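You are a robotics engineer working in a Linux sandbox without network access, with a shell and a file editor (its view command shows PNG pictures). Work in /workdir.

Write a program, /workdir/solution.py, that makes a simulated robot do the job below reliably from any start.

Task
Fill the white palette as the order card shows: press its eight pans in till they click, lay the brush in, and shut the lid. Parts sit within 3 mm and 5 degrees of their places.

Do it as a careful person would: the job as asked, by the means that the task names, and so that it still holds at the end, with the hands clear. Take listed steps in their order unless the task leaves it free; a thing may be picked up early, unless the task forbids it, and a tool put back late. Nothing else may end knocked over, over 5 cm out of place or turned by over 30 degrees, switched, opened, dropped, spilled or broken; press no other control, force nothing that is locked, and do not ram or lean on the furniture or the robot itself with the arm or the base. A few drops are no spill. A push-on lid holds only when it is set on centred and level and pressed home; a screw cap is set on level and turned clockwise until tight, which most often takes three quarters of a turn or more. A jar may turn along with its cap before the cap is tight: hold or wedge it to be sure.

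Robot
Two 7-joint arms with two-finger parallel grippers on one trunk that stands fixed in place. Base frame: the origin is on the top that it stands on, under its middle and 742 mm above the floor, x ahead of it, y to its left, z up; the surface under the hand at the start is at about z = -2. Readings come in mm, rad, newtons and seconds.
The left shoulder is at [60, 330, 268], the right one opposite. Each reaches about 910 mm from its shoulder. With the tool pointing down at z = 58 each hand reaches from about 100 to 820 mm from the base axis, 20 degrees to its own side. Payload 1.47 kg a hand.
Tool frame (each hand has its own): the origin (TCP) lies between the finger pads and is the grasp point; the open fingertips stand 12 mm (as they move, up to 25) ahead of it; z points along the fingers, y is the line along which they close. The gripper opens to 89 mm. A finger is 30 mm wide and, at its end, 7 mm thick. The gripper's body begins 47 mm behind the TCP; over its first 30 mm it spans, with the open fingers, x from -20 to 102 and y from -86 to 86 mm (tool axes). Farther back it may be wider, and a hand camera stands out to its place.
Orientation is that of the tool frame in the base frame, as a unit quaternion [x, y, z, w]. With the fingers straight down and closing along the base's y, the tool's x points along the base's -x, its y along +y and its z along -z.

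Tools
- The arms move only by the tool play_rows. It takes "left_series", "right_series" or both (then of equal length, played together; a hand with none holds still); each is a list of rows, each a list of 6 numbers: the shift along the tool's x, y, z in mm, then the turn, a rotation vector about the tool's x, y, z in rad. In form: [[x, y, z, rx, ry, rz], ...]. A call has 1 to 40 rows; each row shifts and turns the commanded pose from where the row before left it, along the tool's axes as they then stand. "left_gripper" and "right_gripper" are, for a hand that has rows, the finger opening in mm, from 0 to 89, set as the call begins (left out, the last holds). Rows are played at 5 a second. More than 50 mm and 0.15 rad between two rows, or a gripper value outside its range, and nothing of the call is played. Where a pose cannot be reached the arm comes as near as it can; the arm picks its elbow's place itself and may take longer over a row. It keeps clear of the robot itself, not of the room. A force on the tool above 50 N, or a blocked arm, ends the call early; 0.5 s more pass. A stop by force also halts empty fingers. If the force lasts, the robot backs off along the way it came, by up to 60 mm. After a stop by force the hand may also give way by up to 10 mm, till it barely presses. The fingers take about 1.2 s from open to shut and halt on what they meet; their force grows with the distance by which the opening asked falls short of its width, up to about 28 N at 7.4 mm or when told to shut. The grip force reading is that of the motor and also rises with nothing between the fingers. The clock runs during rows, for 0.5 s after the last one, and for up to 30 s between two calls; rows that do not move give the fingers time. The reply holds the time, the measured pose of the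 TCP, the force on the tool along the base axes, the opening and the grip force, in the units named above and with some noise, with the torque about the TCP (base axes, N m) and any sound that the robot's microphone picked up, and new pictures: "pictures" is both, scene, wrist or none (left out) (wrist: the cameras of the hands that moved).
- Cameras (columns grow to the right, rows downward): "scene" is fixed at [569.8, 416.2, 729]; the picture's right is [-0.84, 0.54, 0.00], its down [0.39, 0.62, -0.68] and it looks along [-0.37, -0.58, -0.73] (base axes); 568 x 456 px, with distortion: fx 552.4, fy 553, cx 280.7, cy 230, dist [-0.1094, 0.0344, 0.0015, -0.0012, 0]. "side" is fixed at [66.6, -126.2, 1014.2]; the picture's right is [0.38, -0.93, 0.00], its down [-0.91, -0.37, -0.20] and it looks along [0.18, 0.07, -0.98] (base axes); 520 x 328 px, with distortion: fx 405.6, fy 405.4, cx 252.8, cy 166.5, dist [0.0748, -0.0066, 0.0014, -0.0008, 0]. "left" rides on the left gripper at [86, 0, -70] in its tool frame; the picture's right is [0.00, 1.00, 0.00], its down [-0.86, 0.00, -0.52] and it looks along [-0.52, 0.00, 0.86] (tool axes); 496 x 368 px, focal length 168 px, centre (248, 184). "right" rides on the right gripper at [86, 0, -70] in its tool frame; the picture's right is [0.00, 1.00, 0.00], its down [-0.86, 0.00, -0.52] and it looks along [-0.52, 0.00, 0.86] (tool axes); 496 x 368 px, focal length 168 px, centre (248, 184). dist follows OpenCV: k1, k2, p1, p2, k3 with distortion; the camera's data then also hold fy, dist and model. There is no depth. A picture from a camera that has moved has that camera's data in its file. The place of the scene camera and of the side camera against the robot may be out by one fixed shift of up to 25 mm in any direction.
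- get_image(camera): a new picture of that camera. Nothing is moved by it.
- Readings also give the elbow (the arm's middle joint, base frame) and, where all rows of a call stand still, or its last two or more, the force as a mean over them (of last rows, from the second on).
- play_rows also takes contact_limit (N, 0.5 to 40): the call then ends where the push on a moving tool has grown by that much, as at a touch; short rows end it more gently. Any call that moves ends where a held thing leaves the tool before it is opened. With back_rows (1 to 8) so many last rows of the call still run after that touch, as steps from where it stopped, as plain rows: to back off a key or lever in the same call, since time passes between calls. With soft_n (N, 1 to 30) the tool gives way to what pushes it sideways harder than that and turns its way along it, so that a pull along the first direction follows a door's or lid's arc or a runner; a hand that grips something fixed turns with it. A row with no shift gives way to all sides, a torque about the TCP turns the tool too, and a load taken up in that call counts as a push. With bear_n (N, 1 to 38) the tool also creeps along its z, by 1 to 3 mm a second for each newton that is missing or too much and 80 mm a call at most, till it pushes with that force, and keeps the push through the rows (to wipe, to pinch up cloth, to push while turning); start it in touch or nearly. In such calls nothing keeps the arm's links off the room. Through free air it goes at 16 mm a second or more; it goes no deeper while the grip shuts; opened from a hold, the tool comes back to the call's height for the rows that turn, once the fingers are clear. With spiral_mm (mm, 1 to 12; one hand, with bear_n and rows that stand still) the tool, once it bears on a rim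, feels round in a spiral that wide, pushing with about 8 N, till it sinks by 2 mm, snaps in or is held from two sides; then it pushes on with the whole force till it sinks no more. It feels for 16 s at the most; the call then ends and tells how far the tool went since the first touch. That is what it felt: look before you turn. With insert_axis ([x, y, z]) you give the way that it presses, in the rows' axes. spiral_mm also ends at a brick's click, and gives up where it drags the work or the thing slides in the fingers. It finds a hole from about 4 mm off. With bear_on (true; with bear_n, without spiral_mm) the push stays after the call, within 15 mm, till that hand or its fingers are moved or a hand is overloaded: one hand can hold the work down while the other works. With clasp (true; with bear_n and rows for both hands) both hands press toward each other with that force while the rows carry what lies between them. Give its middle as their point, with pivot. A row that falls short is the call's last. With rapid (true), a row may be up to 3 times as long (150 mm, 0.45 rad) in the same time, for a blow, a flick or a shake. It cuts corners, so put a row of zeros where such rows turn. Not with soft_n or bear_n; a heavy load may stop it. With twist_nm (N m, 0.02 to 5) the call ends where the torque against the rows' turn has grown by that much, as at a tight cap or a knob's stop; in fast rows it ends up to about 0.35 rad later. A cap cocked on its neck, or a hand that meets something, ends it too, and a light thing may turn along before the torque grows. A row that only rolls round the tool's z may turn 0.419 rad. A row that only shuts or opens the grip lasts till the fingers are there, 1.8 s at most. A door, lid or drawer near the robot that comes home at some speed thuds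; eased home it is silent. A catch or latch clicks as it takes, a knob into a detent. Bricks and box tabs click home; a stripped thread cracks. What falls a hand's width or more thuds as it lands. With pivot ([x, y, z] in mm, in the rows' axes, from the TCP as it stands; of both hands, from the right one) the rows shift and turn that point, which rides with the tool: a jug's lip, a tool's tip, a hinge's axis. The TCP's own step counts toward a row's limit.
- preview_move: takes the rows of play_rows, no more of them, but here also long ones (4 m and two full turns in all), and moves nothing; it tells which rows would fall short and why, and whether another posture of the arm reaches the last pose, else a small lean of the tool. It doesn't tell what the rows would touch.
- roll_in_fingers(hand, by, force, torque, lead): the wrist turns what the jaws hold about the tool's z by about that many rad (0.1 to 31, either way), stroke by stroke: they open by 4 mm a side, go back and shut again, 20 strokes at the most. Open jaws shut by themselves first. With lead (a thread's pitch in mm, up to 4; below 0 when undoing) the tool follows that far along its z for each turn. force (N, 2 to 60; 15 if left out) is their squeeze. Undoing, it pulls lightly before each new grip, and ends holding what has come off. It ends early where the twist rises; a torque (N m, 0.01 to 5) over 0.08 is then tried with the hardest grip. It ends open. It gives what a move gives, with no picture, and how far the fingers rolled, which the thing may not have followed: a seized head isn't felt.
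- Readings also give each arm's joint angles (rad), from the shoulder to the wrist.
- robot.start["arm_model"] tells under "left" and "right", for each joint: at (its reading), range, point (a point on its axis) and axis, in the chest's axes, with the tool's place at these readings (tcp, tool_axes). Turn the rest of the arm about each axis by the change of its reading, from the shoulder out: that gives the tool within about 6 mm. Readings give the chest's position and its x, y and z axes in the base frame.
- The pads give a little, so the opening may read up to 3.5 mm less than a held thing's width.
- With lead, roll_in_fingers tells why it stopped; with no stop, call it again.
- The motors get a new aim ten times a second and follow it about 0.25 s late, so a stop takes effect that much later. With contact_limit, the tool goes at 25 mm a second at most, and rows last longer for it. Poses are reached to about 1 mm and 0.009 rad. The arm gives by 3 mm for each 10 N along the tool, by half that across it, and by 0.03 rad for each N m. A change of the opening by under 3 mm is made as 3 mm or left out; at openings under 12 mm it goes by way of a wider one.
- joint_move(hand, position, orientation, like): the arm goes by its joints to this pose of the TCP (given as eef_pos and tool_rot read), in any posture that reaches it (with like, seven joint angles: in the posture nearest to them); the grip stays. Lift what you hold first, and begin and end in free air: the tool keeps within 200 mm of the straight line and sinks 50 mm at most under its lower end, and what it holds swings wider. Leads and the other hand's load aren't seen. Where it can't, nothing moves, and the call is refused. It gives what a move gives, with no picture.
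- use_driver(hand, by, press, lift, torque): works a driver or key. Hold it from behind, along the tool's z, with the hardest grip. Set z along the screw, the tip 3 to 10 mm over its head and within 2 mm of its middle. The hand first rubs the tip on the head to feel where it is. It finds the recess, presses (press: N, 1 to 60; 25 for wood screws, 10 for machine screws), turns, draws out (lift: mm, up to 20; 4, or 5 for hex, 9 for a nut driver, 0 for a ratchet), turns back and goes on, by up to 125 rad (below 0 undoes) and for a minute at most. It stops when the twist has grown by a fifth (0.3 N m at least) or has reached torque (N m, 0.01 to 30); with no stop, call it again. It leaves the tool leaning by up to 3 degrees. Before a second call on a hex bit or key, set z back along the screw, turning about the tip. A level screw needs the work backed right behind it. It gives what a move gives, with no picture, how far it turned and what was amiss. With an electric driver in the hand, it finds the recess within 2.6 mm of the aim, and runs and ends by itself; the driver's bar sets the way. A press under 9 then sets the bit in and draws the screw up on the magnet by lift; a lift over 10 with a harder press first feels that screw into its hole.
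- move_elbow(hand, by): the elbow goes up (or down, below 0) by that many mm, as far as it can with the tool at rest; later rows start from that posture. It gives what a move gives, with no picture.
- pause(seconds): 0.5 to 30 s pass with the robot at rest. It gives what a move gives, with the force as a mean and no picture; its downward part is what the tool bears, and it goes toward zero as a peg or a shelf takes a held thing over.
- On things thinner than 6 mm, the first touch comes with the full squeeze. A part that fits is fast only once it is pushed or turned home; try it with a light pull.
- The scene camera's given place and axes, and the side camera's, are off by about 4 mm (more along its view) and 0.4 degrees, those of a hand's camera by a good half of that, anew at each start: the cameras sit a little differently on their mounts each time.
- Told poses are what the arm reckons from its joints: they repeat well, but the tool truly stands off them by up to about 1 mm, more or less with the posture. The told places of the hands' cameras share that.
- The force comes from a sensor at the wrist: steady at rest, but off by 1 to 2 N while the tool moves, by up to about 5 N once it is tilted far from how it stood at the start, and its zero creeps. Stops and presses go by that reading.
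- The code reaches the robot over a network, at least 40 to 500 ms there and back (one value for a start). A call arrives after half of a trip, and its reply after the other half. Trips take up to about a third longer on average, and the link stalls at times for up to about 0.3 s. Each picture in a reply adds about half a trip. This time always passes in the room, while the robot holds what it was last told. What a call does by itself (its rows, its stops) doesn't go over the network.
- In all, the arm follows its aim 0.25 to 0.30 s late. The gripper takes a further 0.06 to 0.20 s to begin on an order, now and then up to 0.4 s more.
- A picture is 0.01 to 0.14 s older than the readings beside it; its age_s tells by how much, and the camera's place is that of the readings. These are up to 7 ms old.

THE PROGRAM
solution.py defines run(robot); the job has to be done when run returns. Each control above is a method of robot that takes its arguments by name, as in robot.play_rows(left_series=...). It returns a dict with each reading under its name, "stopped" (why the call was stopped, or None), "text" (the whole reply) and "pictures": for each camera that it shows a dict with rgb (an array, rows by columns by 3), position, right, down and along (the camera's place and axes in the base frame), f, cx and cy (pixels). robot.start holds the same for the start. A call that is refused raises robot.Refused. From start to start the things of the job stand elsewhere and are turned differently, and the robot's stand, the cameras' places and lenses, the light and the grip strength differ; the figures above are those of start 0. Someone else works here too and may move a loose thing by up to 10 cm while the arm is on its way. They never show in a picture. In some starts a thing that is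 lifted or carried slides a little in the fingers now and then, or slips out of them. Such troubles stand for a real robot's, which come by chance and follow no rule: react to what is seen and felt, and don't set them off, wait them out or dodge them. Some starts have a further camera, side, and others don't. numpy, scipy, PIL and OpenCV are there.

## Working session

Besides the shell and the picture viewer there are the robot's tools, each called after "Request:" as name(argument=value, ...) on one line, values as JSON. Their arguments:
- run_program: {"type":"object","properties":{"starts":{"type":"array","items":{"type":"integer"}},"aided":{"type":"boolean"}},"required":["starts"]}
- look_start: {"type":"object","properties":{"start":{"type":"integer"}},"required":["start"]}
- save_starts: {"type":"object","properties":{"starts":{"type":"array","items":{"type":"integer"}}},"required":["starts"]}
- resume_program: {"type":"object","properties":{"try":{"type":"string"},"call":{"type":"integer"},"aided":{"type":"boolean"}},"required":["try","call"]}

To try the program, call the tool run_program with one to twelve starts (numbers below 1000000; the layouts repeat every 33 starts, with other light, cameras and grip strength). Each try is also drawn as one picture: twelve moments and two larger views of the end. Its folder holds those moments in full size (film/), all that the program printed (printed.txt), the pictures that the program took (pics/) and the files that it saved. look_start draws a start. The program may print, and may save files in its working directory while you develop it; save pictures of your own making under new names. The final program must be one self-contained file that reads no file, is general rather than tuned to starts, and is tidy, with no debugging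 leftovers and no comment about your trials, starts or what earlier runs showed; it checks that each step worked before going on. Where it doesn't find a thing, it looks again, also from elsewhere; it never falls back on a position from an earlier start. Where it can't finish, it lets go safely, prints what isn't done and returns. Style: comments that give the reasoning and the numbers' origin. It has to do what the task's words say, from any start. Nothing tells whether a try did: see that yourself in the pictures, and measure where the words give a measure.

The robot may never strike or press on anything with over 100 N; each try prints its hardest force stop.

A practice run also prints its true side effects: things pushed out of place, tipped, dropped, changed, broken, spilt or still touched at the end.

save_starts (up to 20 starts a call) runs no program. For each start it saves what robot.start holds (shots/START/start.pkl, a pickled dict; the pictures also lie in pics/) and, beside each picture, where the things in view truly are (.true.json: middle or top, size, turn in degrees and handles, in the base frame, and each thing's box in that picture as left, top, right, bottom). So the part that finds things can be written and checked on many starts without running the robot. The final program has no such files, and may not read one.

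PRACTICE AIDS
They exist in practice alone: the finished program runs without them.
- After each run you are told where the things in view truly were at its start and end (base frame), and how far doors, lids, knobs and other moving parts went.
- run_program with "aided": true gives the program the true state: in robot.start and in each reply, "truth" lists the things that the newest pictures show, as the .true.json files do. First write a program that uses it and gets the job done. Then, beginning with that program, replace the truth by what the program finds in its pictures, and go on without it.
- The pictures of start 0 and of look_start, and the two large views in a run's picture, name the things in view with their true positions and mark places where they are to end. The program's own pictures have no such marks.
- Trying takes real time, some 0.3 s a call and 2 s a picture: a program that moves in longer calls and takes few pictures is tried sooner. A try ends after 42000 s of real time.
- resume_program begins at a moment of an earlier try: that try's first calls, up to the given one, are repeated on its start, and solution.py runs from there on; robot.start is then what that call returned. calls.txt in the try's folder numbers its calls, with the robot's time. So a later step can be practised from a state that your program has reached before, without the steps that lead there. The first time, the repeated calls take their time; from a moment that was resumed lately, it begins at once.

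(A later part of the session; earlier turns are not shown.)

View /workdir/tmp/a.png

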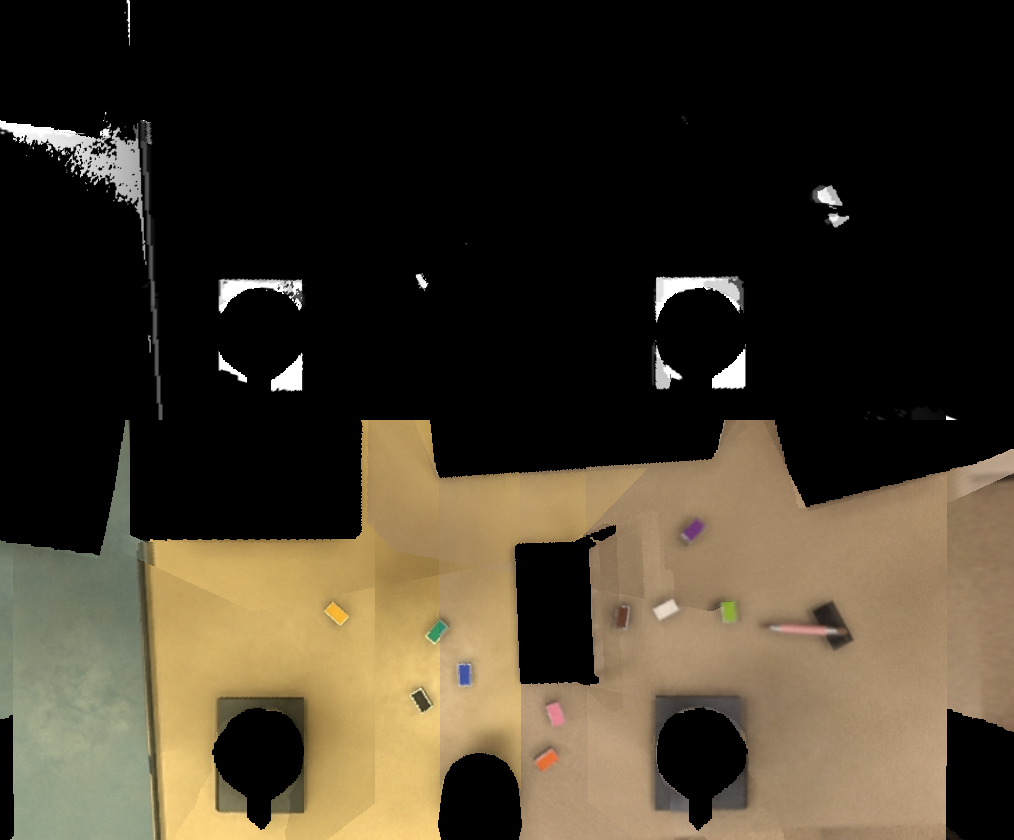

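```bash
cd /workdir && wc -l src/* && cat src/s0_head.py src/s1_geom.py src/s4_view.py
```

```text
    44 src/s0_head.py
   163 src/s1_geom.py
   483 src/s2_plan.py
   159 src/s3_arms.py
   155 src/s4_view.py
   422 src/s5_scene.py
   258 src/s6_eyes.py
   420 src/s7_job.py
  2104 total
"""Fill the eyeshadow palette as the order card shows, lay the brush in and shut the lid.

Lengths are in mm, angles in rad and forces in N. The file has four parts:
geometry of the arms, motion planning, vision, and the job itself.
"""
import collections
import contextlib
import copy
import itertools

import cv2
import numpy as np
from scipy import ndimage
from scipy.optimize import least_squares, linear_sum_assignment
from scipy.sparse.csgraph import dijkstra
from scipy.spatial.transform import Rotation
from scipy.special import ndtr

# ---------------------------------------------------------------------------------------------
# Sizes of the parts, measured in close-up pictures and by touch. The palette's frame has its
# origin on the table under the middle of the deck, u along the row of wells, v toward the hinge.
# ---------------------------------------------------------------------------------------------
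DECK = np.array([206., 92., 8.])
WELL = np.array([21., 35.])
WELL_U = np.arange(-84., 85., 24.)
WELL_V = -22.5
TROUGH = np.array([132.4, 40.])
TROUGH_V = 22.3
HINGE = np.array([0., 47., 9.5])
LID_LENGTH, LID_THICKNESS = 93., 9.5
LID_OPEN, LID_STOP = np.radians([126, 135])
PAN = np.array([20., 34., 10.])
BRUSH = np.array([128., 12., 12.])
HANDLE = np.array([70., 12.])
BRUSH_STAND = np.array([70., 36., 15.])
CARD_WIDTH, CARD_LENGTH, CARD_SLOPE = 420., 300., np.radians(62)
SWATCH = np.array([36., 64.])
SWATCH_U, SWATCH_V = 44.5 * np.arange(-3.5, 4), 132.  # on the card's face, from the middle of its foot

UP = np.array([0., 0., 1.])


class Setback(Exception):
    """A step didn't work out; the job takes a new look and tries again."""


# =============================================================================================
# Geometry of the arms
# =============================================================================================
# From robot.start["arm_model"]: joints turn about z and y by turns, LINKS leads from each joint
# to the next, and the left arm is the right one's mirror image.
HANDS = ('left', 'right')
OTHER = {'left': 'right', 'right': 'left'}
SIDE = {'left': 1., 'right': -1.}
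SHOULDER = {hand: np.array([60., 330. * SIDE[hand], 268.]) for hand in HANDS}
SENSE = {'left': np.array([-1., 1, -1, 1, -1, 1, -1]), 'right': np.ones(7)}
LINKS = np.array([[0, 0, 0], [0, 0, 0], [0, 0, 293], [52.5, 0, 0], [-77.5, 0, 342.5], [0, 0, 0],
                  [-76, 0, 97]])
TOOL_LENGTH = 149.8
JOINT_MIN = np.array([-3.054, -2.024, -3.054, -.052, -3.054, -1.658, -3.054])
JOINT_MAX = np.array([3.054, 2.059, 3.054, 3.159, 3.054, 3.106, 3.054])
# Rows that run the last joint into its stop make the elbow swing down, hence its wide margin.
JOINT_MARGIN = np.array([.1, .08, .1, .03, .1, .08, .22])


def turn(axis, angle):
    """Rotation matrices about coordinate axis 0, 1 or 2."""
    angle = np.asarray(angle, float)
    R = np.zeros(angle.shape + (3, 3))
    i, j = (axis + 1) % 3, (axis + 2) % 3
    R[..., axis, axis] = 1
    R[..., i, i] = R[..., j, j] = np.cos(angle)
    R[..., j, i] = np.sin(angle)
    R[..., i, j] = -np.sin(angle)
    return R


def wrap(angle, period=2 * np.pi):
    return (angle + period / 2) % period - period / 2


def heading(vector):
    return np.arctan2(vector[1], vector[0])


def pointing_down(yaw, tilt=0.):
    """Tool axes with the camera's side toward yaw; a positive tilt leans the hand away from it."""
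    return turn(2, yaw) @ np.diag([1., -1, -1]) @ turn(1, tilt)


def finger_reach(opening):
    """How far the fingertips stand ahead of the TCP: they swing on links 55 mm long."""
    return np.sqrt(55 ** 2 - (opening / 2 - 9) ** 2) - 29.7


def low_corner(R, opening):
    """From the TCP to the fingertips' lowest point, or to their middle if they are level."""
    return R @ [-15 * np.sign(R[2, 0].round(1)), 0, finger_reach(opening)]


def link_frames(hand, q):
    """Origins and axes of the seven links and, last, of the tool, for one posture or many."""
    q = np.asarray(q) * SENSE[hand]
    p, R, frames = SHOULDER[hand], np.broadcast_to(np.eye(3), q.shape[:-1] + (3, 3)), []
    for i in range(7):
        p = p + R @ LINKS[i]
        R = R @ turn(1 if i % 2 else 2, q[..., i])
        frames.append((p, R))
    return frames + [(p + R[..., 2] * TOOL_LENGTH, R * [-1, -1, 1])]


def postures(hand, p, R, step=.03):
    """All postures that reach a pose, in closed form for each sampled angle of the last joint."""
    upright = wrap(heading(p - SHOULDER[hand]) - heading(R[:, 1]) - np.pi / 2)
    q7 = np.arange(-3., 3., step) + (upright + 3) % step
    R6 = (R * [-1, -1, 1]) @ turn(2, -q7)
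    wrist = p - R[:, 2] * TOOL_LENGTH - R6 @ LINKS[6] - SHOULDER[hand]
    span = np.linalg.norm(wrist, axis=1, keepdims=True)
    # The distance from shoulder to wrist fixes the elbow's angle.
    upper, fore = LINKS[2] + LINKS[3], LINKS[4]
    bend = (span[:, 0] ** 2 - upper @ upper - fore @ fore) / (2 * np.sqrt(upper @ upper * fore @ fore))
    q4 = np.arccos(np.clip(bend, -1, 1)) + np.arctan2(upper[0], upper[2]) - np.arctan2(fore[0], fore[2])
    R4 = turn(1, q4)
    line = (upper + R4 @ fore) / span
    across = np.broadcast_to([0., 1, 0], line.shape)
    plane = np.stack([line, across, np.cross(line, across)], -1)
    # The arm's plane swivels about that line until the forearm is square to the sixth axis.
    forearm = np.einsum('nji,nj->ni', plane, R4[..., 2])
    e1 = wrist / span
    along = (R6[..., 1] * e1).sum(1, keepdims=True)
    square = R6[..., 1] - along * e1
    size = np.linalg.norm(square, axis=1, keepdims=True) + 1e-9
    square /= size
    cosine = -forearm[:, :1] * along / (forearm[:, 2:] * size + 1e-12)
    valid = (abs(bend) < .99) & (abs(cosine[:, 0]) < 1)
    found = []
    for swivel in (1, -1):
        e3 = cosine * square + swivel * np.sqrt(np.clip(1 - cosine ** 2, 0, 1)) * np.cross(e1, square)
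        R3 = np.stack([e1, np.cross(e3, e1), e3], -1) @ plane.transpose(0, 2, 1)
        W = (R3 @ R4).transpose(0, 2, 1) @ R6
        q5, q6 = np.arctan2(-W[:, 0, 1], W[:, 1, 1]), np.arctan2(-W[:, 2, 0], W[:, 2, 2])
        for s in (1, -1):
            q1, q3 = np.arctan2(s * R3[:, 1, 2], s * R3[:, 0, 2]), np.arctan2(s * R3[:, 2, 1], -s * R3[:, 2, 0])
            q2 = s * np.arccos(np.clip(R3[:, 2, 2], -1, 1))
            found.append(np.stack([q1, q2, q3, q4, q5, q6, q7], 1)[valid] * SENSE[hand])
    q = np.concatenate(found)
    return q[((q > JOINT_MIN + JOINT_MARGIN) & (q < JOINT_MAX - JOINT_MARGIN)).all(1)]


def strain(q):
    """How far a posture is from the plain one: elbow up and the whole arm in one upright plane."""
    return q[..., 2] ** 2 + .3 * q[..., 4] ** 2


def plain_posture(hand, p, R):
    q = postures(hand, p, R)
    return q[np.argmin(strain(q))] if len(q) else None


def nearest_posture(hand, p, R, like):
    q = postures(hand, p, R, .015)
    return q[np.argmin(((q - like) ** 2).sum(1))] if len(q) else None


def capsule(a, b, radius):
    """Spheres (x, y, z, radius) along a line, close enough together to pass for a rod."""
    count = int(np.linalg.norm(np.subtract(b, a)) / (.8 * radius)) + 2
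    return np.linspace([*a, radius], [*b, radius], count)


# The right arm's outline as (link, end, end, radius), fitted to pictures of the robot.
ARM_SHAPE = [(0, (0, 0, -225), (0, 0, 0), 49), (1, (0, 0, 0), (0, 76, 0), 48),
             (1, (0, 82, 0), (0, 72, 105), 40), (1, (0, 55, 110), (0, 0, 110), 45),
             (1, (0, 0, 140), (0, 0, 175), 45), (2, (0, 0, -88), (52.5, 0, 0), 45),
             (3, (0, -36, 0), (0, -70, 0), 44), (3, (0, -85, 0), (-77.5, -80, 100), 34),
             (3, (-77.5, -65, 100), (-77.5, 0, 100), 42), (4, (0, 0, -210), (0, 0, -150), 40),
             (4, (0, -15, -130), (0, -62, -70), 30), (4, (0, -62, -46), (0, -62, 0), 30),
             (4, (0, -52, 0), (0, -26, 0), 39), (5, (0, 0, 0), (-76, 0, -5), 40),
             (5, (-76, 0, 25), (-76, 0, 85), 40)]
ARM_SPHERES = [np.concatenate([capsule(*rod) for k, *rod in ARM_SHAPE if k == link]) for link in range(6)]
# The robot's own guard halts an arm about 5 mm from itself and 30 mm from the other arm.
ARM_ROOM, ROOM_BETWEEN_ARMS = 7., 33.


def hand_spheres(opening):
    """The gripper with its camera, in the tool frame. All but the fingers have 3 mm to spare."""
    y, z = opening / 2, finger_reach(opening)
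    finger = [(x, y + 3.5, z - 3.5, 3.7) for x in (-12, -4, 4, 12)]
    finger += [(x, y + 6.5, z - back, 7.5) for x in (-8, 8) for back in (15, 27, 39)]
    finger += [(0, y + 13, z - 51, 17), (0, y + 27, z - 69, 20), (0, 40 + y / 2, -68, 20),
               (0, 28, -69, 25), (0, 14, -100, 40), (0, 42, -135, 16)]
    body = [(0, 0, -69, 25), (0, 0, -135, 42), (-42, 0, -95, 26), (-42, 0, -122, 26),
            (92, 0, -82, 29), (62, 0, -104, 18)]
    return np.concatenate([finger, np.multiply(finger, [1, -1, 1, 1]), body])


def placed(spheres, p, R):
    return p[..., None, :] + spheres[:, :3] @ np.swapaxes(R, -1, -2)


def arm_spheres(hand, q, tool):
    """Centres (posture, sphere, xyz) and radii of an arm and of the spheres on its tool."""
    frames = link_frames(hand, np.atleast_2d(q))
    mirror = [1, -SIDE[hand], 1, 1]
    centres = [placed(spheres * mirror, *frame) for spheres, frame in zip(ARM_SPHERES, frames)]
    radii = [spheres[:, 3] for spheres in ARM_SPHERES]
    return np.concatenate(centres + [placed(tool, *frames[-1])], 1), np.concatenate(radii + [tool[:, 3]])


# =============================================================================================
# Vision: pictures, and outlines fitted to them
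# =============================================================================================
CORNERS = np.array(list(itertools.product((-.5, .5), repeat=3)))
RING = turn(2, np.linspace(0, 2 * np.pi, 16, endpoint=False))[:, :, 0]
BALL = np.concatenate([np.roll(RING, k, axis=1) for k in range(3)])


def hull_points(box):
    if not box.rounding:
        return box.p + (CORNERS * box.size) @ box.R.T
    core = CORNERS * (box.size - [2 * box.rounding, 2 * box.rounding, 0])
    return box.p + (core[:, None] + RING * box.rounding).reshape(-1, 3) @ box.R.T


def grid(origin, first, second, first_ticks, second_ticks):
    """Points of a plane; rows run along the second axis, columns along the first."""
    return origin + first_ticks[None, :, None] * first + second_ticks[:, None, None] * second


class View:
    """A hand camera's picture, with the pixels marked in which the robot itself is seen."""

    def __init__(self, picture, tool_pose, opening, posture, offset):
        self.rgb = picture['rgb'].astype(np.float32)
        self.p, self.R = tool_pose
        self.opening = opening
        self.tones = self.labels = None
        self.origin = np.array(picture['position']) + self.R @ offset
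        self.axes = np.array([picture['right'], picture['down'], picture['along']]).T
        self.f, self.centre = picture['f'], np.array([picture['cx'], picture['cy']]) - .5
        self.free = np.ones(self.rgb.shape[:2], np.float32)
        y, z = opening / 2, finger_reach(opening)
        for side in (1, -1):
            tip, finger, knuckle, body = [self.p + (CORNERS * size + middle) * [1, side, 1] @ self.R.T for middle, size in (
                ((0, y + 3, z - 7), (32, 9, 16)), ((0, y + 5, z - 28), (33, 14, 28)),
                ((0, y + 17, z - 56), (26, 36, 28)), ((0, 45, -59), (46, 90, 26)))]
            for part in (tip, finger, knuckle, body):
                self.cover(self.free, part)
        for hand in HANDS:
            centres, radii = arm_spheres(hand, posture[hand], np.zeros((0, 4)))
            for centre, radius in zip(centres[0], radii):
                if (centre - self.origin) @ self.axes[:, 2] > radius / 2:
                    self.cover(self.free, centre + BALL * (radius + 3))
        for box in STAND:
            self.cover(self.free, hull_points(box))

    def project(self, points):
        local = (points - self.origin) @ self.axes
        return self.centre + self.f * local[..., :2] / local[..., 2:].clip(2)

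    def cover(self, mask, points):
        """Blank out the convex body with these corners, cut off just ahead of the lens."""
        depth = (points - self.origin) @ self.axes[:, 2:] - 3
        ahead = depth[:, 0] > 0
        if ahead.any():
            near, far = depth[ahead, None], -depth[~ahead]
            cuts = (far * points[ahead, None] + near * points[~ahead]) / (near + far)
            pixels = self.project(np.r_[points[ahead], cuts.reshape(-1, 3)])
            cv2.fillConvexPoly(mask, cv2.convexHull(pixels.round().astype(np.int32)), 0)

    def without(self, boxes):
        """The free pixels, less those that the boxes hide."""
        mask = self.free.copy()
        for box in boxes:
            self.cover(mask, hull_points(box))
        return mask

    def sample(self, image, points):
        return lookup(image, self.project(points))


def lookup(image, pixels):
    """The image's values at pixel positions of any shape; zero outside."""
    flat = pixels.astype(np.float32).reshape(-1, pixels.shape[-2], 2)
    parts = [cv2.remap(image, flat[i:i + 30000], None, cv2.INTER_LINEAR) for i in range(0, len(flat), 30000)]
    return np.concatenate(parts).reshape(pixels.shape[:-1] + image.shape[2:])


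def edge(a, b, bright, spacing=2.):
    """Points along an edge, short of its corners, as (point, direction, direction to the bright side)."""
    a, b = np.array(a, float), np.array(b, float)
    length = np.linalg.norm(b - a)
    along = (b - a) / length
    points = np.linspace(a + 2 * along, b - 2 * along, max(int(length / spacing), 2))
    return np.stack(np.broadcast_arrays(points, along, np.array(bright, float)), 1)


def find_edges(view, grey, mask, edges, reach):
    """For each edge point the steepest rise across it within reach pixels: (pixel, normal, trust)."""
    at = view.project(edges[:, 0])
    normal = (view.project(edges[:, 0] + edges[:, 1]) - at)[:, ::-1] * [1, -1]
    normal /= np.linalg.norm(normal, axis=1, keepdims=True) + 1e-9
    normal *= np.sign(((view.project(edges[:, 0] + edges[:, 2]) - at) * normal).sum(1, keepdims=True))
    steps = np.arange(-reach - 1, reach + 1.1, .25)
    line = at[:, None] + steps[:, None] * normal[:, None]
    profile = lookup(grey, line)
    rise = profile[:, 6:] - profile[:, :-6]
    rows, peak = np.arange(len(at)), rise[:, 1:-1].argmax(1) + 1
    before, top, after = (rise[rows, peak + k] for k in (-1, 0, 1))
    fraction = ((before - after) / (2 * (before - 2 * top + after) - 1e-6)).clip(-1, 1)
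    found = at + (steps[peak + 3] + .25 * fraction)[:, None] * normal
    contrast = top / (profile[rows, peak + 3] + 10)
    seen = lookup(mask, np.stack([at, found - 1.5 * normal, found + 1.5 * normal])).min(0) > .99
    return found, normal, np.where(seen, ((contrast - .03) / .15).clip(0, 1) * (top >= np.maximum(before, after)), np.nan)


def fit_outline(sights, outline, start, leeway, reaches):
    """Parameters that lay outline(parameters, view) on the edges of the (view, grey, mask) sights.

    leeway says how far each may be expected to lie from its start. Also returns how many of the
    outline's points lie on an edge, and how many are in view.
    """
    # One more unknown: by how many pixels glare makes the bright side look larger.
    start, leeway = np.r_[start, 0], np.r_[leeway * np.ones(len(start)), .5]
    x = start
    for reach in reaches:
        found = [find_edges(view, grey, mask, outline(x[:-1], view), reach) for view, grey, mask in sights]
        trust = np.concatenate([edges[2] for edges in found])

        def misses(x):
            return np.concatenate([((view.project(outline(x[:-1], view)[:, 0]) - pixel) * normal).sum(1)
                                   for (view, _, _), (pixel, normal, _) in zip(sights, found)]) - x[-1]

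        for scale in (reach, reach / 3, reach / 4):
            weight = np.sqrt(np.nan_to_num(trust) / (1 + (misses(x) / scale) ** 2))
            x = least_squares(lambda x: np.r_[weight * misses(x), (x - start) / leeway], x, method='lm').x
    return x[:-1], ((abs(misses(x)) < .6) & (trust > .2)).sum(), np.isfinite(trust).sum()


def camera_error(view):
    """How far the camera sits off its told place (tool axes), from the dark fingers' outline.

    Also returns the share of that outline that was found.
    """
    y, z = view.opening / 2, finger_reach(view.opening)
    finger = np.concatenate([edge((-14, y + .2, z - 1.4), (12, y + .2, z - 1.4), (0, 0, 1)),
                             edge((-14.1, y + .2, z - 26), (-14.1, y + .2, z - 2), (-1, 0, 0)),
                             edge((16.2, y + .5, z - 2.5), (16.2, y + 7.5, z - 2.5), (0, 0, 1), .8),
                             edge((16.2, y + 7, z - 17), (16.2, y + 7, z - 2), (0, 1, 0)),
                             edge((12, y + 11.1, z - 33), (12, y + 11.1, z - 19), (0, 1, 0))])
    edges = np.concatenate([finger, finger * [1, -1, 1]]) @ view.R.T
    edges[:, 0] += view.p
    grey = view.rgb.mean(2)
    everywhere = np.ones_like(grey)
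    normal = find_edges(view, grey, everywhere, edges, 1)[1]
    trials = np.array(list(itertools.product(np.arange(-9, 9.1, 1.5), repeat=3)))
    pixels = view.project(edges[:, 0] - (trials @ view.R.T)[:, None])
    shade = np.log(grey + 20)
    contrast = (lookup(shade, pixels + 2 * normal) - lookup(shade, pixels - 2 * normal)).mean(1)
    error, found, count = fit_outline([(view, grey, everywhere)], lambda x, _: edges - np.outer([1, 0, 0], view.R @ x),
                                      trials[contrast.argmax()], 30, (3, 1.5))
    return error, found / count
```

```bash
cd /workdir && cat src/s5_scene.py
```

```text
# =============================================================================================
# Vision: finding the things
# =============================================================================================
# Colours as multiples of the table's red, green and blue in the same picture, which cancels a
# camera's cast and exposure, each with the least and most that shade and light scale it by.
PAN_COLOURS = {'white': (1.36, 1.51, 1.75, .5, 1.4), 'pink': (1.38, .92, 1.32, .5, 1.4),
               'gold': (1.22, 1.08, .52, .5, 1.4), 'orange': (1.31, .73, .41, .5, 1.4),
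               'teal': (.29, .91, 1.03, .5, 1.4), 'brown': (.63, .46, .41, .5, 1.4),
               'purple': (.72, .43, 1.17, .5, 1.4), 'black': (.32, .34, .42, .3, 1.5),
               'blue': (.35, .53, 1.47, .5, 1.4), 'green': (.85, 1.22, .43, .5, 1.4)}
COLOURS = {**PAN_COLOURS, 'handle': (1.24, 1.07, 1.27, .5, 1.25), 'table': (1., 1., 1., .35, 1.6)}
WHITE = np.array(COLOURS['white'][:3])
GAMMA = 2.2
# The arms stand on thin grey plates, which are in nobody's way but have the colour of black powder.
PLATES = [Box((50, 330 * side, 0), np.eye(3), (186, 136, 60)) for side in (1, -1)]


def tone(colour):
    """Two measures of hue, and brightness, which counts less since shadows change it."""
    r, g, b = np.moveaxis(np.log(colour + .1), -1, 0)
    return np.stack([r - g, b - g, (r + g + b) / 9], -1)


def table_colour(view, room, known=None):
    """The bare table's colour in a view: midway between the arms, or once that is known, near the hand."""
    middle, half = ((250, 0), 150) if known is None else (view.p[:2], 1.1 * view.origin[2])
    ticks = np.linspace(-half, half, 70)
    points = grid(np.r_[middle, room.table], *np.eye(3)[:2], ticks, ticks)
    colours = view.sample(cv2.blur(view.rgb, (3, 3)), points)[view.sample(view.free, points) > .99]
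    if known is not None:
        colours = colours[np.linalg.norm(tone(colours / known)[:, :2], axis=1) < .1]
    return np.median(colours, 0) if len(colours) > 100 or known is None else known


def label(view, table):
    """Give each pixel the nearest of the named colours; table is the table's colour in this view."""
    shades = np.concatenate([np.outer(np.geomspace(*colour[3:], 8), colour[:3]) for colour in COLOURS.values()])
    # Sheen adds a little white light to a colour, and the camera clips what is brighter than 255.
    light = shades ** GAMMA
    shades = np.stack([shades, (light + .05 * light.mean(1, keepdims=True) * WHITE ** GAMMA) ** (1 / GAMMA)], 1)
    samples = tone(np.minimum(shades.reshape(-1, 3), 255 / table)).astype(np.float32)
    view.tones = tone(cv2.GaussianBlur(view.rgb, (0, 0), .6) / table).astype(np.float32)
    view.labels = (view.tones @ samples.T - (samples ** 2).sum(1) / 2).argmax(-1) // 16


def label_values(**parts):
    return np.array([parts.get(name, 0) for name in COLOURS], np.float32)


def powder_labels(name):
    """How much each label counts for a pan. Pale pink and warm white come close to the handle's colour."""
    return {name: 1, 'handle': .5 * (name in ('pink', 'white'))}


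def lid_frame(room):
    """The black bars and the tab of the lid, whose glass hides nothing."""
    lid = room.lid()
    bars = [((side * 100, 3, 0), (12, 97, 15)) for side in (1, -1)]
    bars += [((0, 3 + side * 43, 0), (210, 12, 15)) for side in (1, -1)] + [((0, -47, 0), (36, 12, 15))]
    return [Box(lid.at(*middle), lid.R, size) for middle, size in bars]


class TopView:
    """Labelled views laid on a level plane, each counting by how sharply it sees a cell."""

    def __init__(self, views, z, low, high, step, hidden=()):
        self.views, self.z, self.low, self.step = views, z, np.array(low, float), step
        self.points = grid(z * UP, *np.eye(3)[:2], np.arange(low[0], high[0], step), np.arange(low[1], high[1], step))
        self.pixels, self.weights = [], []
        for view in views:
            depth = ((self.points - view.origin) @ view.axes[:, 2]).clip(30)
            pixels_per_mm2 = (view.f ** 2 * (view.origin[2] - z) / depth ** 3).astype(np.float32)
            self.pixels.append(view.project(self.points).astype(np.float32))
            # Under 0.04 pixels per square mm a pan's colour is lost in the blur.
            free = lookup(view.without(hidden), self.pixels[-1]) > .99
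            self.weights.append(free * (pixels_per_mm2 - .04).clip(0))
        self.seen = (sum(self.weights) > .005).astype(np.float32)

    def mean(self, images):
        total = sum(weight * lookup(image, pixels) for image, pixels, weight in zip(images, self.pixels, self.weights))
        return self.seen * total / (sum(self.weights) + 1e-9)

    def share(self, **parts):
        """How much each cell shows of the named colours, each with the given weight."""
        return self.mean([label_values(**parts)[view.labels] for view in self.views])

    def sees(self, box):
        """The share of a thing's place that is in view."""
        points = box.p[:2] + patch(box.size) @ box.R[:2, :2].T
        return lookup(self.seen, (points - self.low) / self.step).mean()

    def hide(self, box, margin=2.):
        self.seen[(abs(box.local(self.points))[..., :2] < box.size[:2] / 2 + margin).all(2)] = 0

    def blurred(self, share, size):
        return cv2.blur(share, (int(size / self.step) | 1,) * 2, borderType=cv2.BORDER_CONSTANT)

    def gather(self, image, points, trials):
        """The means of an image's channels over the points, set at each trial's (x, y, yaw)."""
        R = turn(2, trials[:, 2])[:, :2, :2].astype(np.float32)
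        return lookup(image, (trials[:, None, :2] - self.low + points @ R.transpose(0, 2, 1)) / self.step).mean(1).T

    def match(self, pattern, where, spacing, angles):
        """Where a pattern, a list of (image, points), gathers the highest values: (score, x, y, yaw)."""
        pattern = [(np.dstack([image, self.seen]), points) for image, points in pattern]

        def score(trials):
            # What is partly hidden earns less, but what speaks against it counts nearly in full.
            return sum(np.minimum(2 * value / (seen + 1), 1.25 * value / (seen + .25))
                       for value, seen in (self.gather(image, points, trials) for image, points in pattern))

        return self.search(score, where, spacing, angles)

    def search(self, score, where, spacing, angles):
        """The best (score, x, y, yaw): first on a grid of that spacing, then ever more finely."""
        skip = max(int(spacing / self.step), 1)
        seeds = self.points[::skip, ::skip, :2][where[::skip, ::skip]]
        if not len(seeds):
            return 0., 0., 0., 0.
        trials = np.concatenate([np.c_[seeds, np.full(len(seeds), angle)] for angle in angles])
        best = trials[np.concatenate([score(part) for part in np.split(trials, len(angles))]).argmax()]
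        around = np.array(list(itertools.product(np.linspace(-1, 1, 7), repeat=3)))
        for scale in (1, .5, .25, .25):
            trials = best + around * scale * [spacing, spacing, angles[1] - angles[0]]
            scores = score(trials)
            best = trials[scores > scores.max() - .005].mean(0)
        return scores.max(), *best


def patch(size, middle=(0, 0), spacing=3.):
    """Points that fill a rectangle."""
    ticks = [np.linspace(-side / 2, side / 2, int(side / spacing) + 1 + (side > 0)) for side in size[:2]]
    return np.array(list(itertools.product(*ticks))) + middle


def border(size, spacing=3.):
    points = patch(size, spacing=spacing)
    return points[(abs(points) > np.array(size[:2]) / 2 - .01).any(1)]


def find_thing(top, name, near=None, on_table=True):
    """A pan, the brush or its stand as (score, Box); the top view's plane is where its colour lies."""
    if name == 'brush':
        share, face, size, sink = top.share(handle=1, pink=.8), HANDLE - [0, 1], BRUSH, 3
    elif name == 'stand':
        share, face, size, sink = top.share(black=1), BRUSH_STAND[:2], BRUSH_STAND, 2
    else:
        share, face, size, sink = top.share(**powder_labels(name)), PAN[:2] - 2, PAN, 4  # the rim is 1 mm wide
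    if name == 'white':  # sheen makes the table look as grey, but the powder is brighter than what is round it
        bright = top.mean([3 * view.tones[..., 2] for view in top.views])
        share *= ((bright - top.blurred(bright, 80) / (top.blurred(top.seen, 80) + 1e-3)) / .2).clip(0, 1)
    # On a plate of its own colour, only its rim sets a thing off.
    plate = np.float32(box_distance(top.points, PLATES * (name in ('black', 'stand'))) < 0)
    where = (top.blurred(share, face.min()) > .3) & (top.blurred(share * (1 - plate), 2 * face.max()) < .6)
    if near is not None:
        where &= np.linalg.norm(top.points[..., :2] - near.p[:2], axis=2) < 25
    pattern = [(share, patch(face - 2)), (-share * (.5 + 1.5 * plate), border(face + 3)),
               (-.5 * share * (1 - plate), border(face + 7)),
               (.5 * on_table * (top.share(table=1) - top.seen) * (1 - plate), border(face + 24, 6))]
    # The corner of something large passes for a thing that is half hidden, so what is in plain view goes first.
    plain = (top.blurred(top.seen, face.max() + 20) > .9) & (near is None)
    for cells in (where & plain, where):
        score, x, y, yaw = top.match(pattern, cells, 4, np.radians(np.arange(0, 180, 12)))
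        if score > .45:
            break
    if near is not None:
        yaw = near.yaw + wrap(yaw - near.yaw, np.pi)
    return score, Box((x, y, top.z - sink), turn(2, yaw), size)


def find_face(top, size, where, favour, square, square_yaw):
    """A plain rectangle whose four edges lie in the same place in all views, as (score, x, y, yaw).

    favour tells what to add for each cell, and square what to take off if it lies square to that yaw.
    """
    field = count = 0
    for view, pixels, weight in zip(top.views, top.pixels, top.weights):
        image = cv2.GaussianBlur(lookup(view.tones, pixels), (0, 0), .7) * np.float32([1, 1, 3])
        dy, dx = np.gradient(image, axis=(0, 1))
        slope, seen = np.sqrt((dx * dx + dy * dy).sum(2)) + 1e-6, np.float32(weight > .05)
        # An edge's direction goes by the doubled angle, so it doesn't matter which side is brighter.
        # Its strength levels off above 3 % a mm, so a faint edge counts nearly as much as a stark one.
        edges = np.dstack([(dx * dx - dy * dy).sum(2), (2 * dx * dy).sum(2), slope ** 2])
        field, count = field + edges * (seen / slope / (slope + .03))[..., None], count + seen
    field = np.dstack([field / count.clip(2)[..., None], favour, square]).astype(np.float32)
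    sides = [(sense, patch(size[:2] * along, side * size[:2] * along[::-1] / 2, 2))
             for sense, along in ((1, (0, 1)), (-1, (1, 0))) for side in (1, -1)]

    def score(trials):
        doubled = np.stack([np.cos(2 * trials[:, 2]), np.sin(2 * trials[:, 2])])
        fits = np.array([sense * (top.gather(field, points, trials)[:2] * doubled).sum(0) for sense, points in sides])
        busy, bonus, malus = top.gather(field, patch(size - 9), trials)[2:]
        askew = abs(wrap(trials[:, 2] - square_yaw, np.pi / 2))
        return (fits.mean(0) + fits.min(0) - busy) / 2 + bonus - malus * (2 - 4 * askew).clip(0, 1)

    return top.search(score, where & (top.blurred(field[..., 2], 30) > .2), 2, np.radians(np.arange(0, 180, 10)))


def find_dropped_pan(views, room, name, low, high, hidden):
    """A pan with any face up as (score, Box); the size tells how it lies.

    Its bare metal mirrors the room and has no colour of its own, so it is found by its outline.
    It may lie on the table or, on the palette, in a hollow, on the deck or on other pans.
    """
    score, pan = find_thing(TopView(views, room.table + 9, low, high, 1.2, [*hidden, room.deck(12), *lid_frame(room)]), name)
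    found = [(.45 * score, pan)]  # colour alone has the last word only where no outline is clear
    for order, ground in itertools.product(([0, 1, 2], [2, 1, 0], [2, 0, 1]), (0, 4, 9, 14)):
        size = PAN[order]
        top = TopView(views, room.table + ground + size[2], low, high, 1., hidden)
        below = top.points * [1, 1, 0] + (room.table + 9) * UP
        beside = box_distance(below, [room.deck()])
        seated = box_distance(below, map(room.seat, room.filled)) < 2
        # Powder speaks for or against it. The metal and the palette share white and black with powders,
        # though, and the palette's lines make rectangles of their own, above all the wells.
        foreign = top.share(**{colour: 1 for colour in PAN_COLOURS if colour not in (name, 'white')})
        own = top.share(**{name: name not in ('white', 'black')})
        favour = .25 * own - (foreign - .5).clip(0) - seated * (ground < 9)
        square = .15 * (beside < 30) + .4 * np.maximum(top.share(black=1) * (beside < 0), seated)
        score, x, y, yaw = find_face(top, size, beside < 15 if ground else beside > 3, favour, square * (1 - own),
                                     room.palette.yaw)
        ground = max(ground, DECK[2]) * room.over_deck(np.array([x, y, 0]))
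        found.append((score, Box((x, y, room.table + ground + size[2] / 2), turn(2, yaw), size)))
    return max(found, key=lambda pair: pair[0])


def shows_white(views, pan):
    """Whether a grey pan that lies flat on the table shows white powder rather than its bare bottom.

    From every side the powder is 1.35 to 1.7 times as bright as the table round it, whereas the
    metal mirrors now a lamp and now a dark corner.
    """
    face, ring = [pan.at(0, 0, PAN[2] / 2) + points @ pan.R[:, :2].T for points in (patch(PAN - 11), border(PAN + 26))]
    evidence = 0
    for view in views:
        gain = 3 * np.subtract(*(np.median(view.sample(view.tones, points)[:, 2]) for points in (face, ring)))
        evidence += view.sample(view.free, ring).min() * np.clip(1.15 - 10 * abs(gain - np.log(1.5)), -1, .6)
    return evidence > 0


def faces_forward(views, pan, name):
    """Whether the powder is on the face to which the pan's thinnest axis points."""
    thin, evidence = pan.size.argmin(), 0
    if name == 'white' and thin == 2:
        return shows_white(views, pan)
    face = np.insert(patch(np.delete(pan.size, thin) - 11), thin, PAN[2] / 2, axis=1) @ pan.R.T
    for view in views:
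        facing = pan.local(view.origin)[thin] / np.linalg.norm(view.origin - pan.p)
        points = pan.p + np.sign(facing) * face
        share = view.sample(label_values(**powder_labels(name))[view.labels], points).mean()
        evidence += facing * view.sample(view.free, points).min() * (share - .35)
    return evidence >= 0


def find_held_pan(view, pan):
    """A pan between the fingers, set right along the pads by the edges of its powder, 18 mm apart."""
    ticks = np.arange(-20, 20, .1)
    points = grid(pan.at(0, 0, PAN[2] / 2), pan.R[:, 0], pan.R[:, 1], ticks, np.arange(-10., 10.5))
    profile = view.sample(view.rgb, points).mean(0)
    slope = np.linalg.norm(ndimage.gaussian_filter1d(profile, 3, axis=0, order=1), axis=1)
    # White powder has faint edges, so the calm between them counts as much as their strength.
    strength = np.log(slope / (profile.mean(1) + 10) + .003)
    score = np.roll(strength, 90) + np.roll(strength, -90) - 2 * ndimage.maximum_filter1d(strength, 125)
    middle = np.where(abs(ticks) < 8, score, -np.inf).argmax()
    ends = [ticks[end - 10 + slope[end - 10:end + 11].argmax()] for end in (middle - 90, middle + 90)]
    return Box(pan.at(np.mean(ends), 0, 0), pan.R, PAN)


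def find_held_brush(view, brush):
    """The brush between the fingers, set right lengthwise by the two ends of its pink handle."""
    ticks = np.arange(-70, 70, .25)
    points = grid(brush.at(0, 0, 5), brush.R[:, 0], brush.R[:, 1], ticks, np.arange(-2., 2.5))
    rise = ndimage.gaussian_filter1d(view.sample(view.tones, points)[..., 0].mean(0), 5, order=1)
    length = int(HANDLE[0] / .25)
    return Box(brush.at(ticks[(rise[:-length] - rise[length:]).argmax()] + HANDLE[0] / 2, 0, 0), brush.R, BRUSH)


def find_palette(top, filled):
    """The palette's rough place from its white deck with the black hollows, as (score, Box)."""
    # In blue the deck is 1.75 times as bright as the table, and the hollows are darker still.
    shade = top.mean([(view.tones @ np.float32([-1 / 3, 2 / 3, 3]) * 2 - .2).clip(-1, 1) for view in top.views])
    light = [patch((24, 30), (side * 84, TROUGH_V), 8) for side in (1, -1)]
    light += [patch((196, 0), (0, v), 8) for v in (-43, -1.5)] + [patch((0, 30), (u, WELL_V), 8) for u in (-99, 99)]
    dark = [patch(WELL - 8, (u, WELL_V), 10) for well, u in enumerate(WELL_U) if well not in filled]
    dark += [patch(TROUGH - 8, (0, TROUGH_V), 10)]
    where = np.minimum(top.blurred(np.float32(shade > .4), 100), top.blurred(np.float32(shade < -.4), 100)) > .03
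    score, x, y, yaw = top.match([(shade, np.concatenate(light)), (-shade, np.concatenate(dark))], where, 6,
                                 np.radians(np.arange(0, 360, 5)))
    return score / 2, Box((x, y, top.z - DECK[2]), turn(2, yaw), DECK)


def rectangle(middle, size, bright):
    """The four edges of a rectangle on the deck, bright outside (1) or inside (-1)."""
    corner = [np.r_[middle + size * [a, b] / 2, DECK[2]] for a, b in ((-1, -1), (1, -1), (1, 1), (-1, 1))]
    outward = [(0, -1, 0), (1, 0, 0), (0, 1, 0), (-1, 0, 0)]
    return [edge(corner[i], corner[(i + 1) % 4], bright * np.array(outward[i]), 2 if i % 2 else 3) for i in range(4)]


def fit_palette(views, room, palette, hidden=()):
    """The palette's exact pose from the edges of its deck, or None if they aren't there."""
    # The hinge blurs the edges at the back, and the pans hide those of their wells.
    sides = [side for outline in (rectangle((0, TROUGH_V), TROUGH, 1), rectangle((0, 0), DECK[:2], -1))
             for side in outline[:2] + outline[3:]]
    for well, u in enumerate(WELL_U):
        sides += rectangle((u, WELL_V), WELL, 1) * (well not in room.filled)
    sides, hidden = np.concatenate(sides), [*hidden] + [room.seat(well, 5) for well in room.filled]
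    edges, sights = {}, []
    for view in views:
        # Where the camera sees much of the white wall under an edge, it seems shifted: leave it out.
        ray = palette.local(view.origin) - sides[:, 0]
        edges[view] = sides[(ray * sides[:, 2]).sum(1) > -.25 * ray[:, 2]]
        # White differs most from the table in blue; blur leaves edges in place only in linear light.
        sights.append((view, 255 * (view.rgb[..., 2] / 255) ** GAMMA, view.without(hidden)))

    def pose(x):
        return palette.p + x[:3], palette.R @ turn(2, x[3] / 100)

    def outline(x, view):
        p, R = pose(x)
        return edges[view] @ R.T + np.outer([1, 0, 0], p)

    x, found, count = fit_outline(sights, outline, np.zeros(4), 30, (4, 2, 1.5))
    share = .5 if len(views) == 1 else .3  # several views never quite agree
    return Box(*pose(x), DECK) if found > share * count + 10 else None


def find_lid_angle(views, room):
    """The angle at which the lid's black frame lies on dark lines in the views."""
    bars = [edge((side * 100, -42, 0), (side * 100, 20, 0), (1, 0, 0)) for side in (1, -1)]
    bars = np.concatenate(bars + [edge((-100, -40, 0), (100, -40, 0), (0, 1, 0), 4)])
    angles = np.radians(np.arange(0, 137, 1.))
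    lids = [room.lid(angle) for angle in angles]
    points = np.array([lid.p + bars[:, 0] @ lid.R.T for lid in lids])
    ahead = points + np.array([bars[:, 1] @ lid.R.T for lid in lids])
    score = count = 0
    for view in views:
        at = view.project(points)
        across = (view.project(ahead) - at)[..., ::-1] * [1, -1]
        depth = ((points - view.origin) @ view.axes[:, 2:]).clip(30)
        across *= (10 * view.f / depth + 1) / (np.linalg.norm(across, axis=2, keepdims=True) + 1e-9)
        lines = np.stack([at - across, at, at + across])
        left, middle, right = lookup(np.log(view.rgb.mean(2) + 20), lines)
        seen = lookup(view.free, lines).min(0) > .99
        score, count = score + (seen * (np.minimum(left, right) - middle).clip(0, .7)).sum(1), count + seen.sum(1)
    return angles[ndimage.gaussian_filter1d(score / (count + 40), 1.5).argmax()]


def card_at(distance, yaw, along=0.):
    """The card's face as a Box whose origin is the middle of its foot, with v up the slope."""
    R = turn(2, yaw - np.pi / 2)
    return Box(R @ [along, distance, 0], R @ turn(0, CARD_SLOPE), (CARD_WIDTH, CARD_LENGTH, 0))


def find_card(views, table):
    """The order card, which leans across the table, from its row of swatches: (score, face)."""
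    inked = np.concatenate([patch(SWATCH - 12, (u, SWATCH_V), 24) for u in SWATCH_U]
                           + [patch((230, 0), (0, v), 30) for v in (186, 222)])  # the brush's dark ground
    blank = np.concatenate([patch((0, 50), (u, SWATCH_V), 17) for u in np.r_[SWATCH_U - 22.2, 180]]
                           + [patch((330, 0), (0, v), 30) for v in (95, 171)]
                           + [patch((30, 30), (u, 204), 15) for u in (-150, 150)])
    pattern = np.c_[np.r_[inked, blank], np.zeros(len(inked) + len(blank))]
    images = [np.dstack([np.log(view.rgb.min(2) + 30) * view.free, view.free]) for view in views]

    def best_of(trials):
        R = turn(2, trials[:, 1] - np.pi / 2)
        local = pattern @ turn(0, CARD_SLOPE).T + np.c_[trials[:, [2, 0]], np.full(len(R), table)][:, None]
        points, scores = local @ R.transpose(0, 2, 1), 0
        for view, image in zip(views, images):
            values = view.sample(image, points)
            (ink, ink_seen), (paper, paper_seen) = values[:, :len(inked)].mean(1).T, values[:, len(inked):].mean(1).T
            # Paper is evenly bright, unlike a mix of table, wall and things.
            mean = paper / (paper_seen + 1e-6)
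            uneven = abs(values[:, len(inked):, 0] - mean[:, None] * values[:, len(inked):, 1]).mean(1)
            scores = scores + ((mean - ink / (ink_seen + 1e-6)) * ink_seen * paper_seen - 1.5 * uneven).clip(0)
        return scores.max(), *trials[scores.argmax()]

    places = np.array(list(itertools.product(np.arange(380., 640, 8), [0], np.arange(-500., 500, 7))))
    best = max(best_of(places + [0, yaw, 0]) for yaw in np.radians(np.arange(-27, 28, 3)))
    around = np.array(list(itertools.product(np.linspace(-1, 1, 9), repeat=3)))
    for scale in (1, 1, .4):
        best = best_of(best[1:] + around * scale * [10, .03, 16])
    face = card_at(*best[1:])
    face.p[2] = table
    return best[0], face


def read_card(views, face):
    """The colours of the swatches from left to right, or None if one is hidden in all views."""
    colours = []
    for u in SWATCH_U:
        swatch, paper = [face.p + np.c_[points, 0 * points[:, 0]] @ face.R.T for points in
                         (patch(SWATCH - 18, (u, SWATCH_V)), patch((80, 110), (u, SWATCH_V - 15)))]
        seen, view = max(((view.sample(view.free, swatch).mean() / np.linalg.norm(view.origin - swatch[0]), view)
                          for view in views), key=lambda pair: pair[0])
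        if not seen:
            return None
        # The face is lit otherwise than the table; its paper, as white as the white powder, tells how.
        white = np.percentile(view.sample(view.rgb, paper), 88, axis=0) / WHITE
        colours.append(np.median(view.sample(view.rgb, swatch)[view.sample(view.free, swatch) > 0], 0) / white)
    known = tone(np.array([colour[:3] for colour in PAN_COLOURS.values()]))
    chosen = linear_sum_assignment(((tone(np.array(colours))[:, None] - known) ** 2).sum(2))[1]
    return [list(PAN_COLOURS)[i] for i in chosen]


def find_cartons(views, table, low, high):
    """Boxes round whatever looks like cardboard both at its foot and 85 mm higher."""
    tops = [TopView(views, table + height, low, high, 5.) for height in (0, 85)]
    brown = [(view.tones @ [1, -1, 0] > .2).astype(np.float32) for view in views]  # cardboard has 0.45, the table 0
    foot, top = [top.mean(brown) > .5 for top in tops]
    # Closing bridges the white labels, and opening removes the pans of like colour.
    solid = ndimage.binary_closing(foot, iterations=7) & ndimage.binary_closing(top | (tops[1].seen == 0), iterations=7)
    blobs, count = ndimage.label(ndimage.binary_opening(solid, iterations=4))
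    cells, sharpness, cartons = tops[0].points, sum(tops[0].weights), []
    for blob in range(1, count + 1):
        boxes = []
        for R in turn(2, np.radians(np.arange(0, 90, 3))):
            local = cells[blobs == blob] @ R
            boxes.append(Box(R @ (local.min(0) + local.max(0)) / 2 + 55 * UP, R, np.ptp(local, axis=0) + [20, 20, 116]))
        # A blob's far side is vague, so the best box is the one that takes in least of what is seen sharply.
        cartons.append(min(boxes, key=lambda box: sharpness[box_distance(cells, [box]) < 0].sum()))
    return cartons
```

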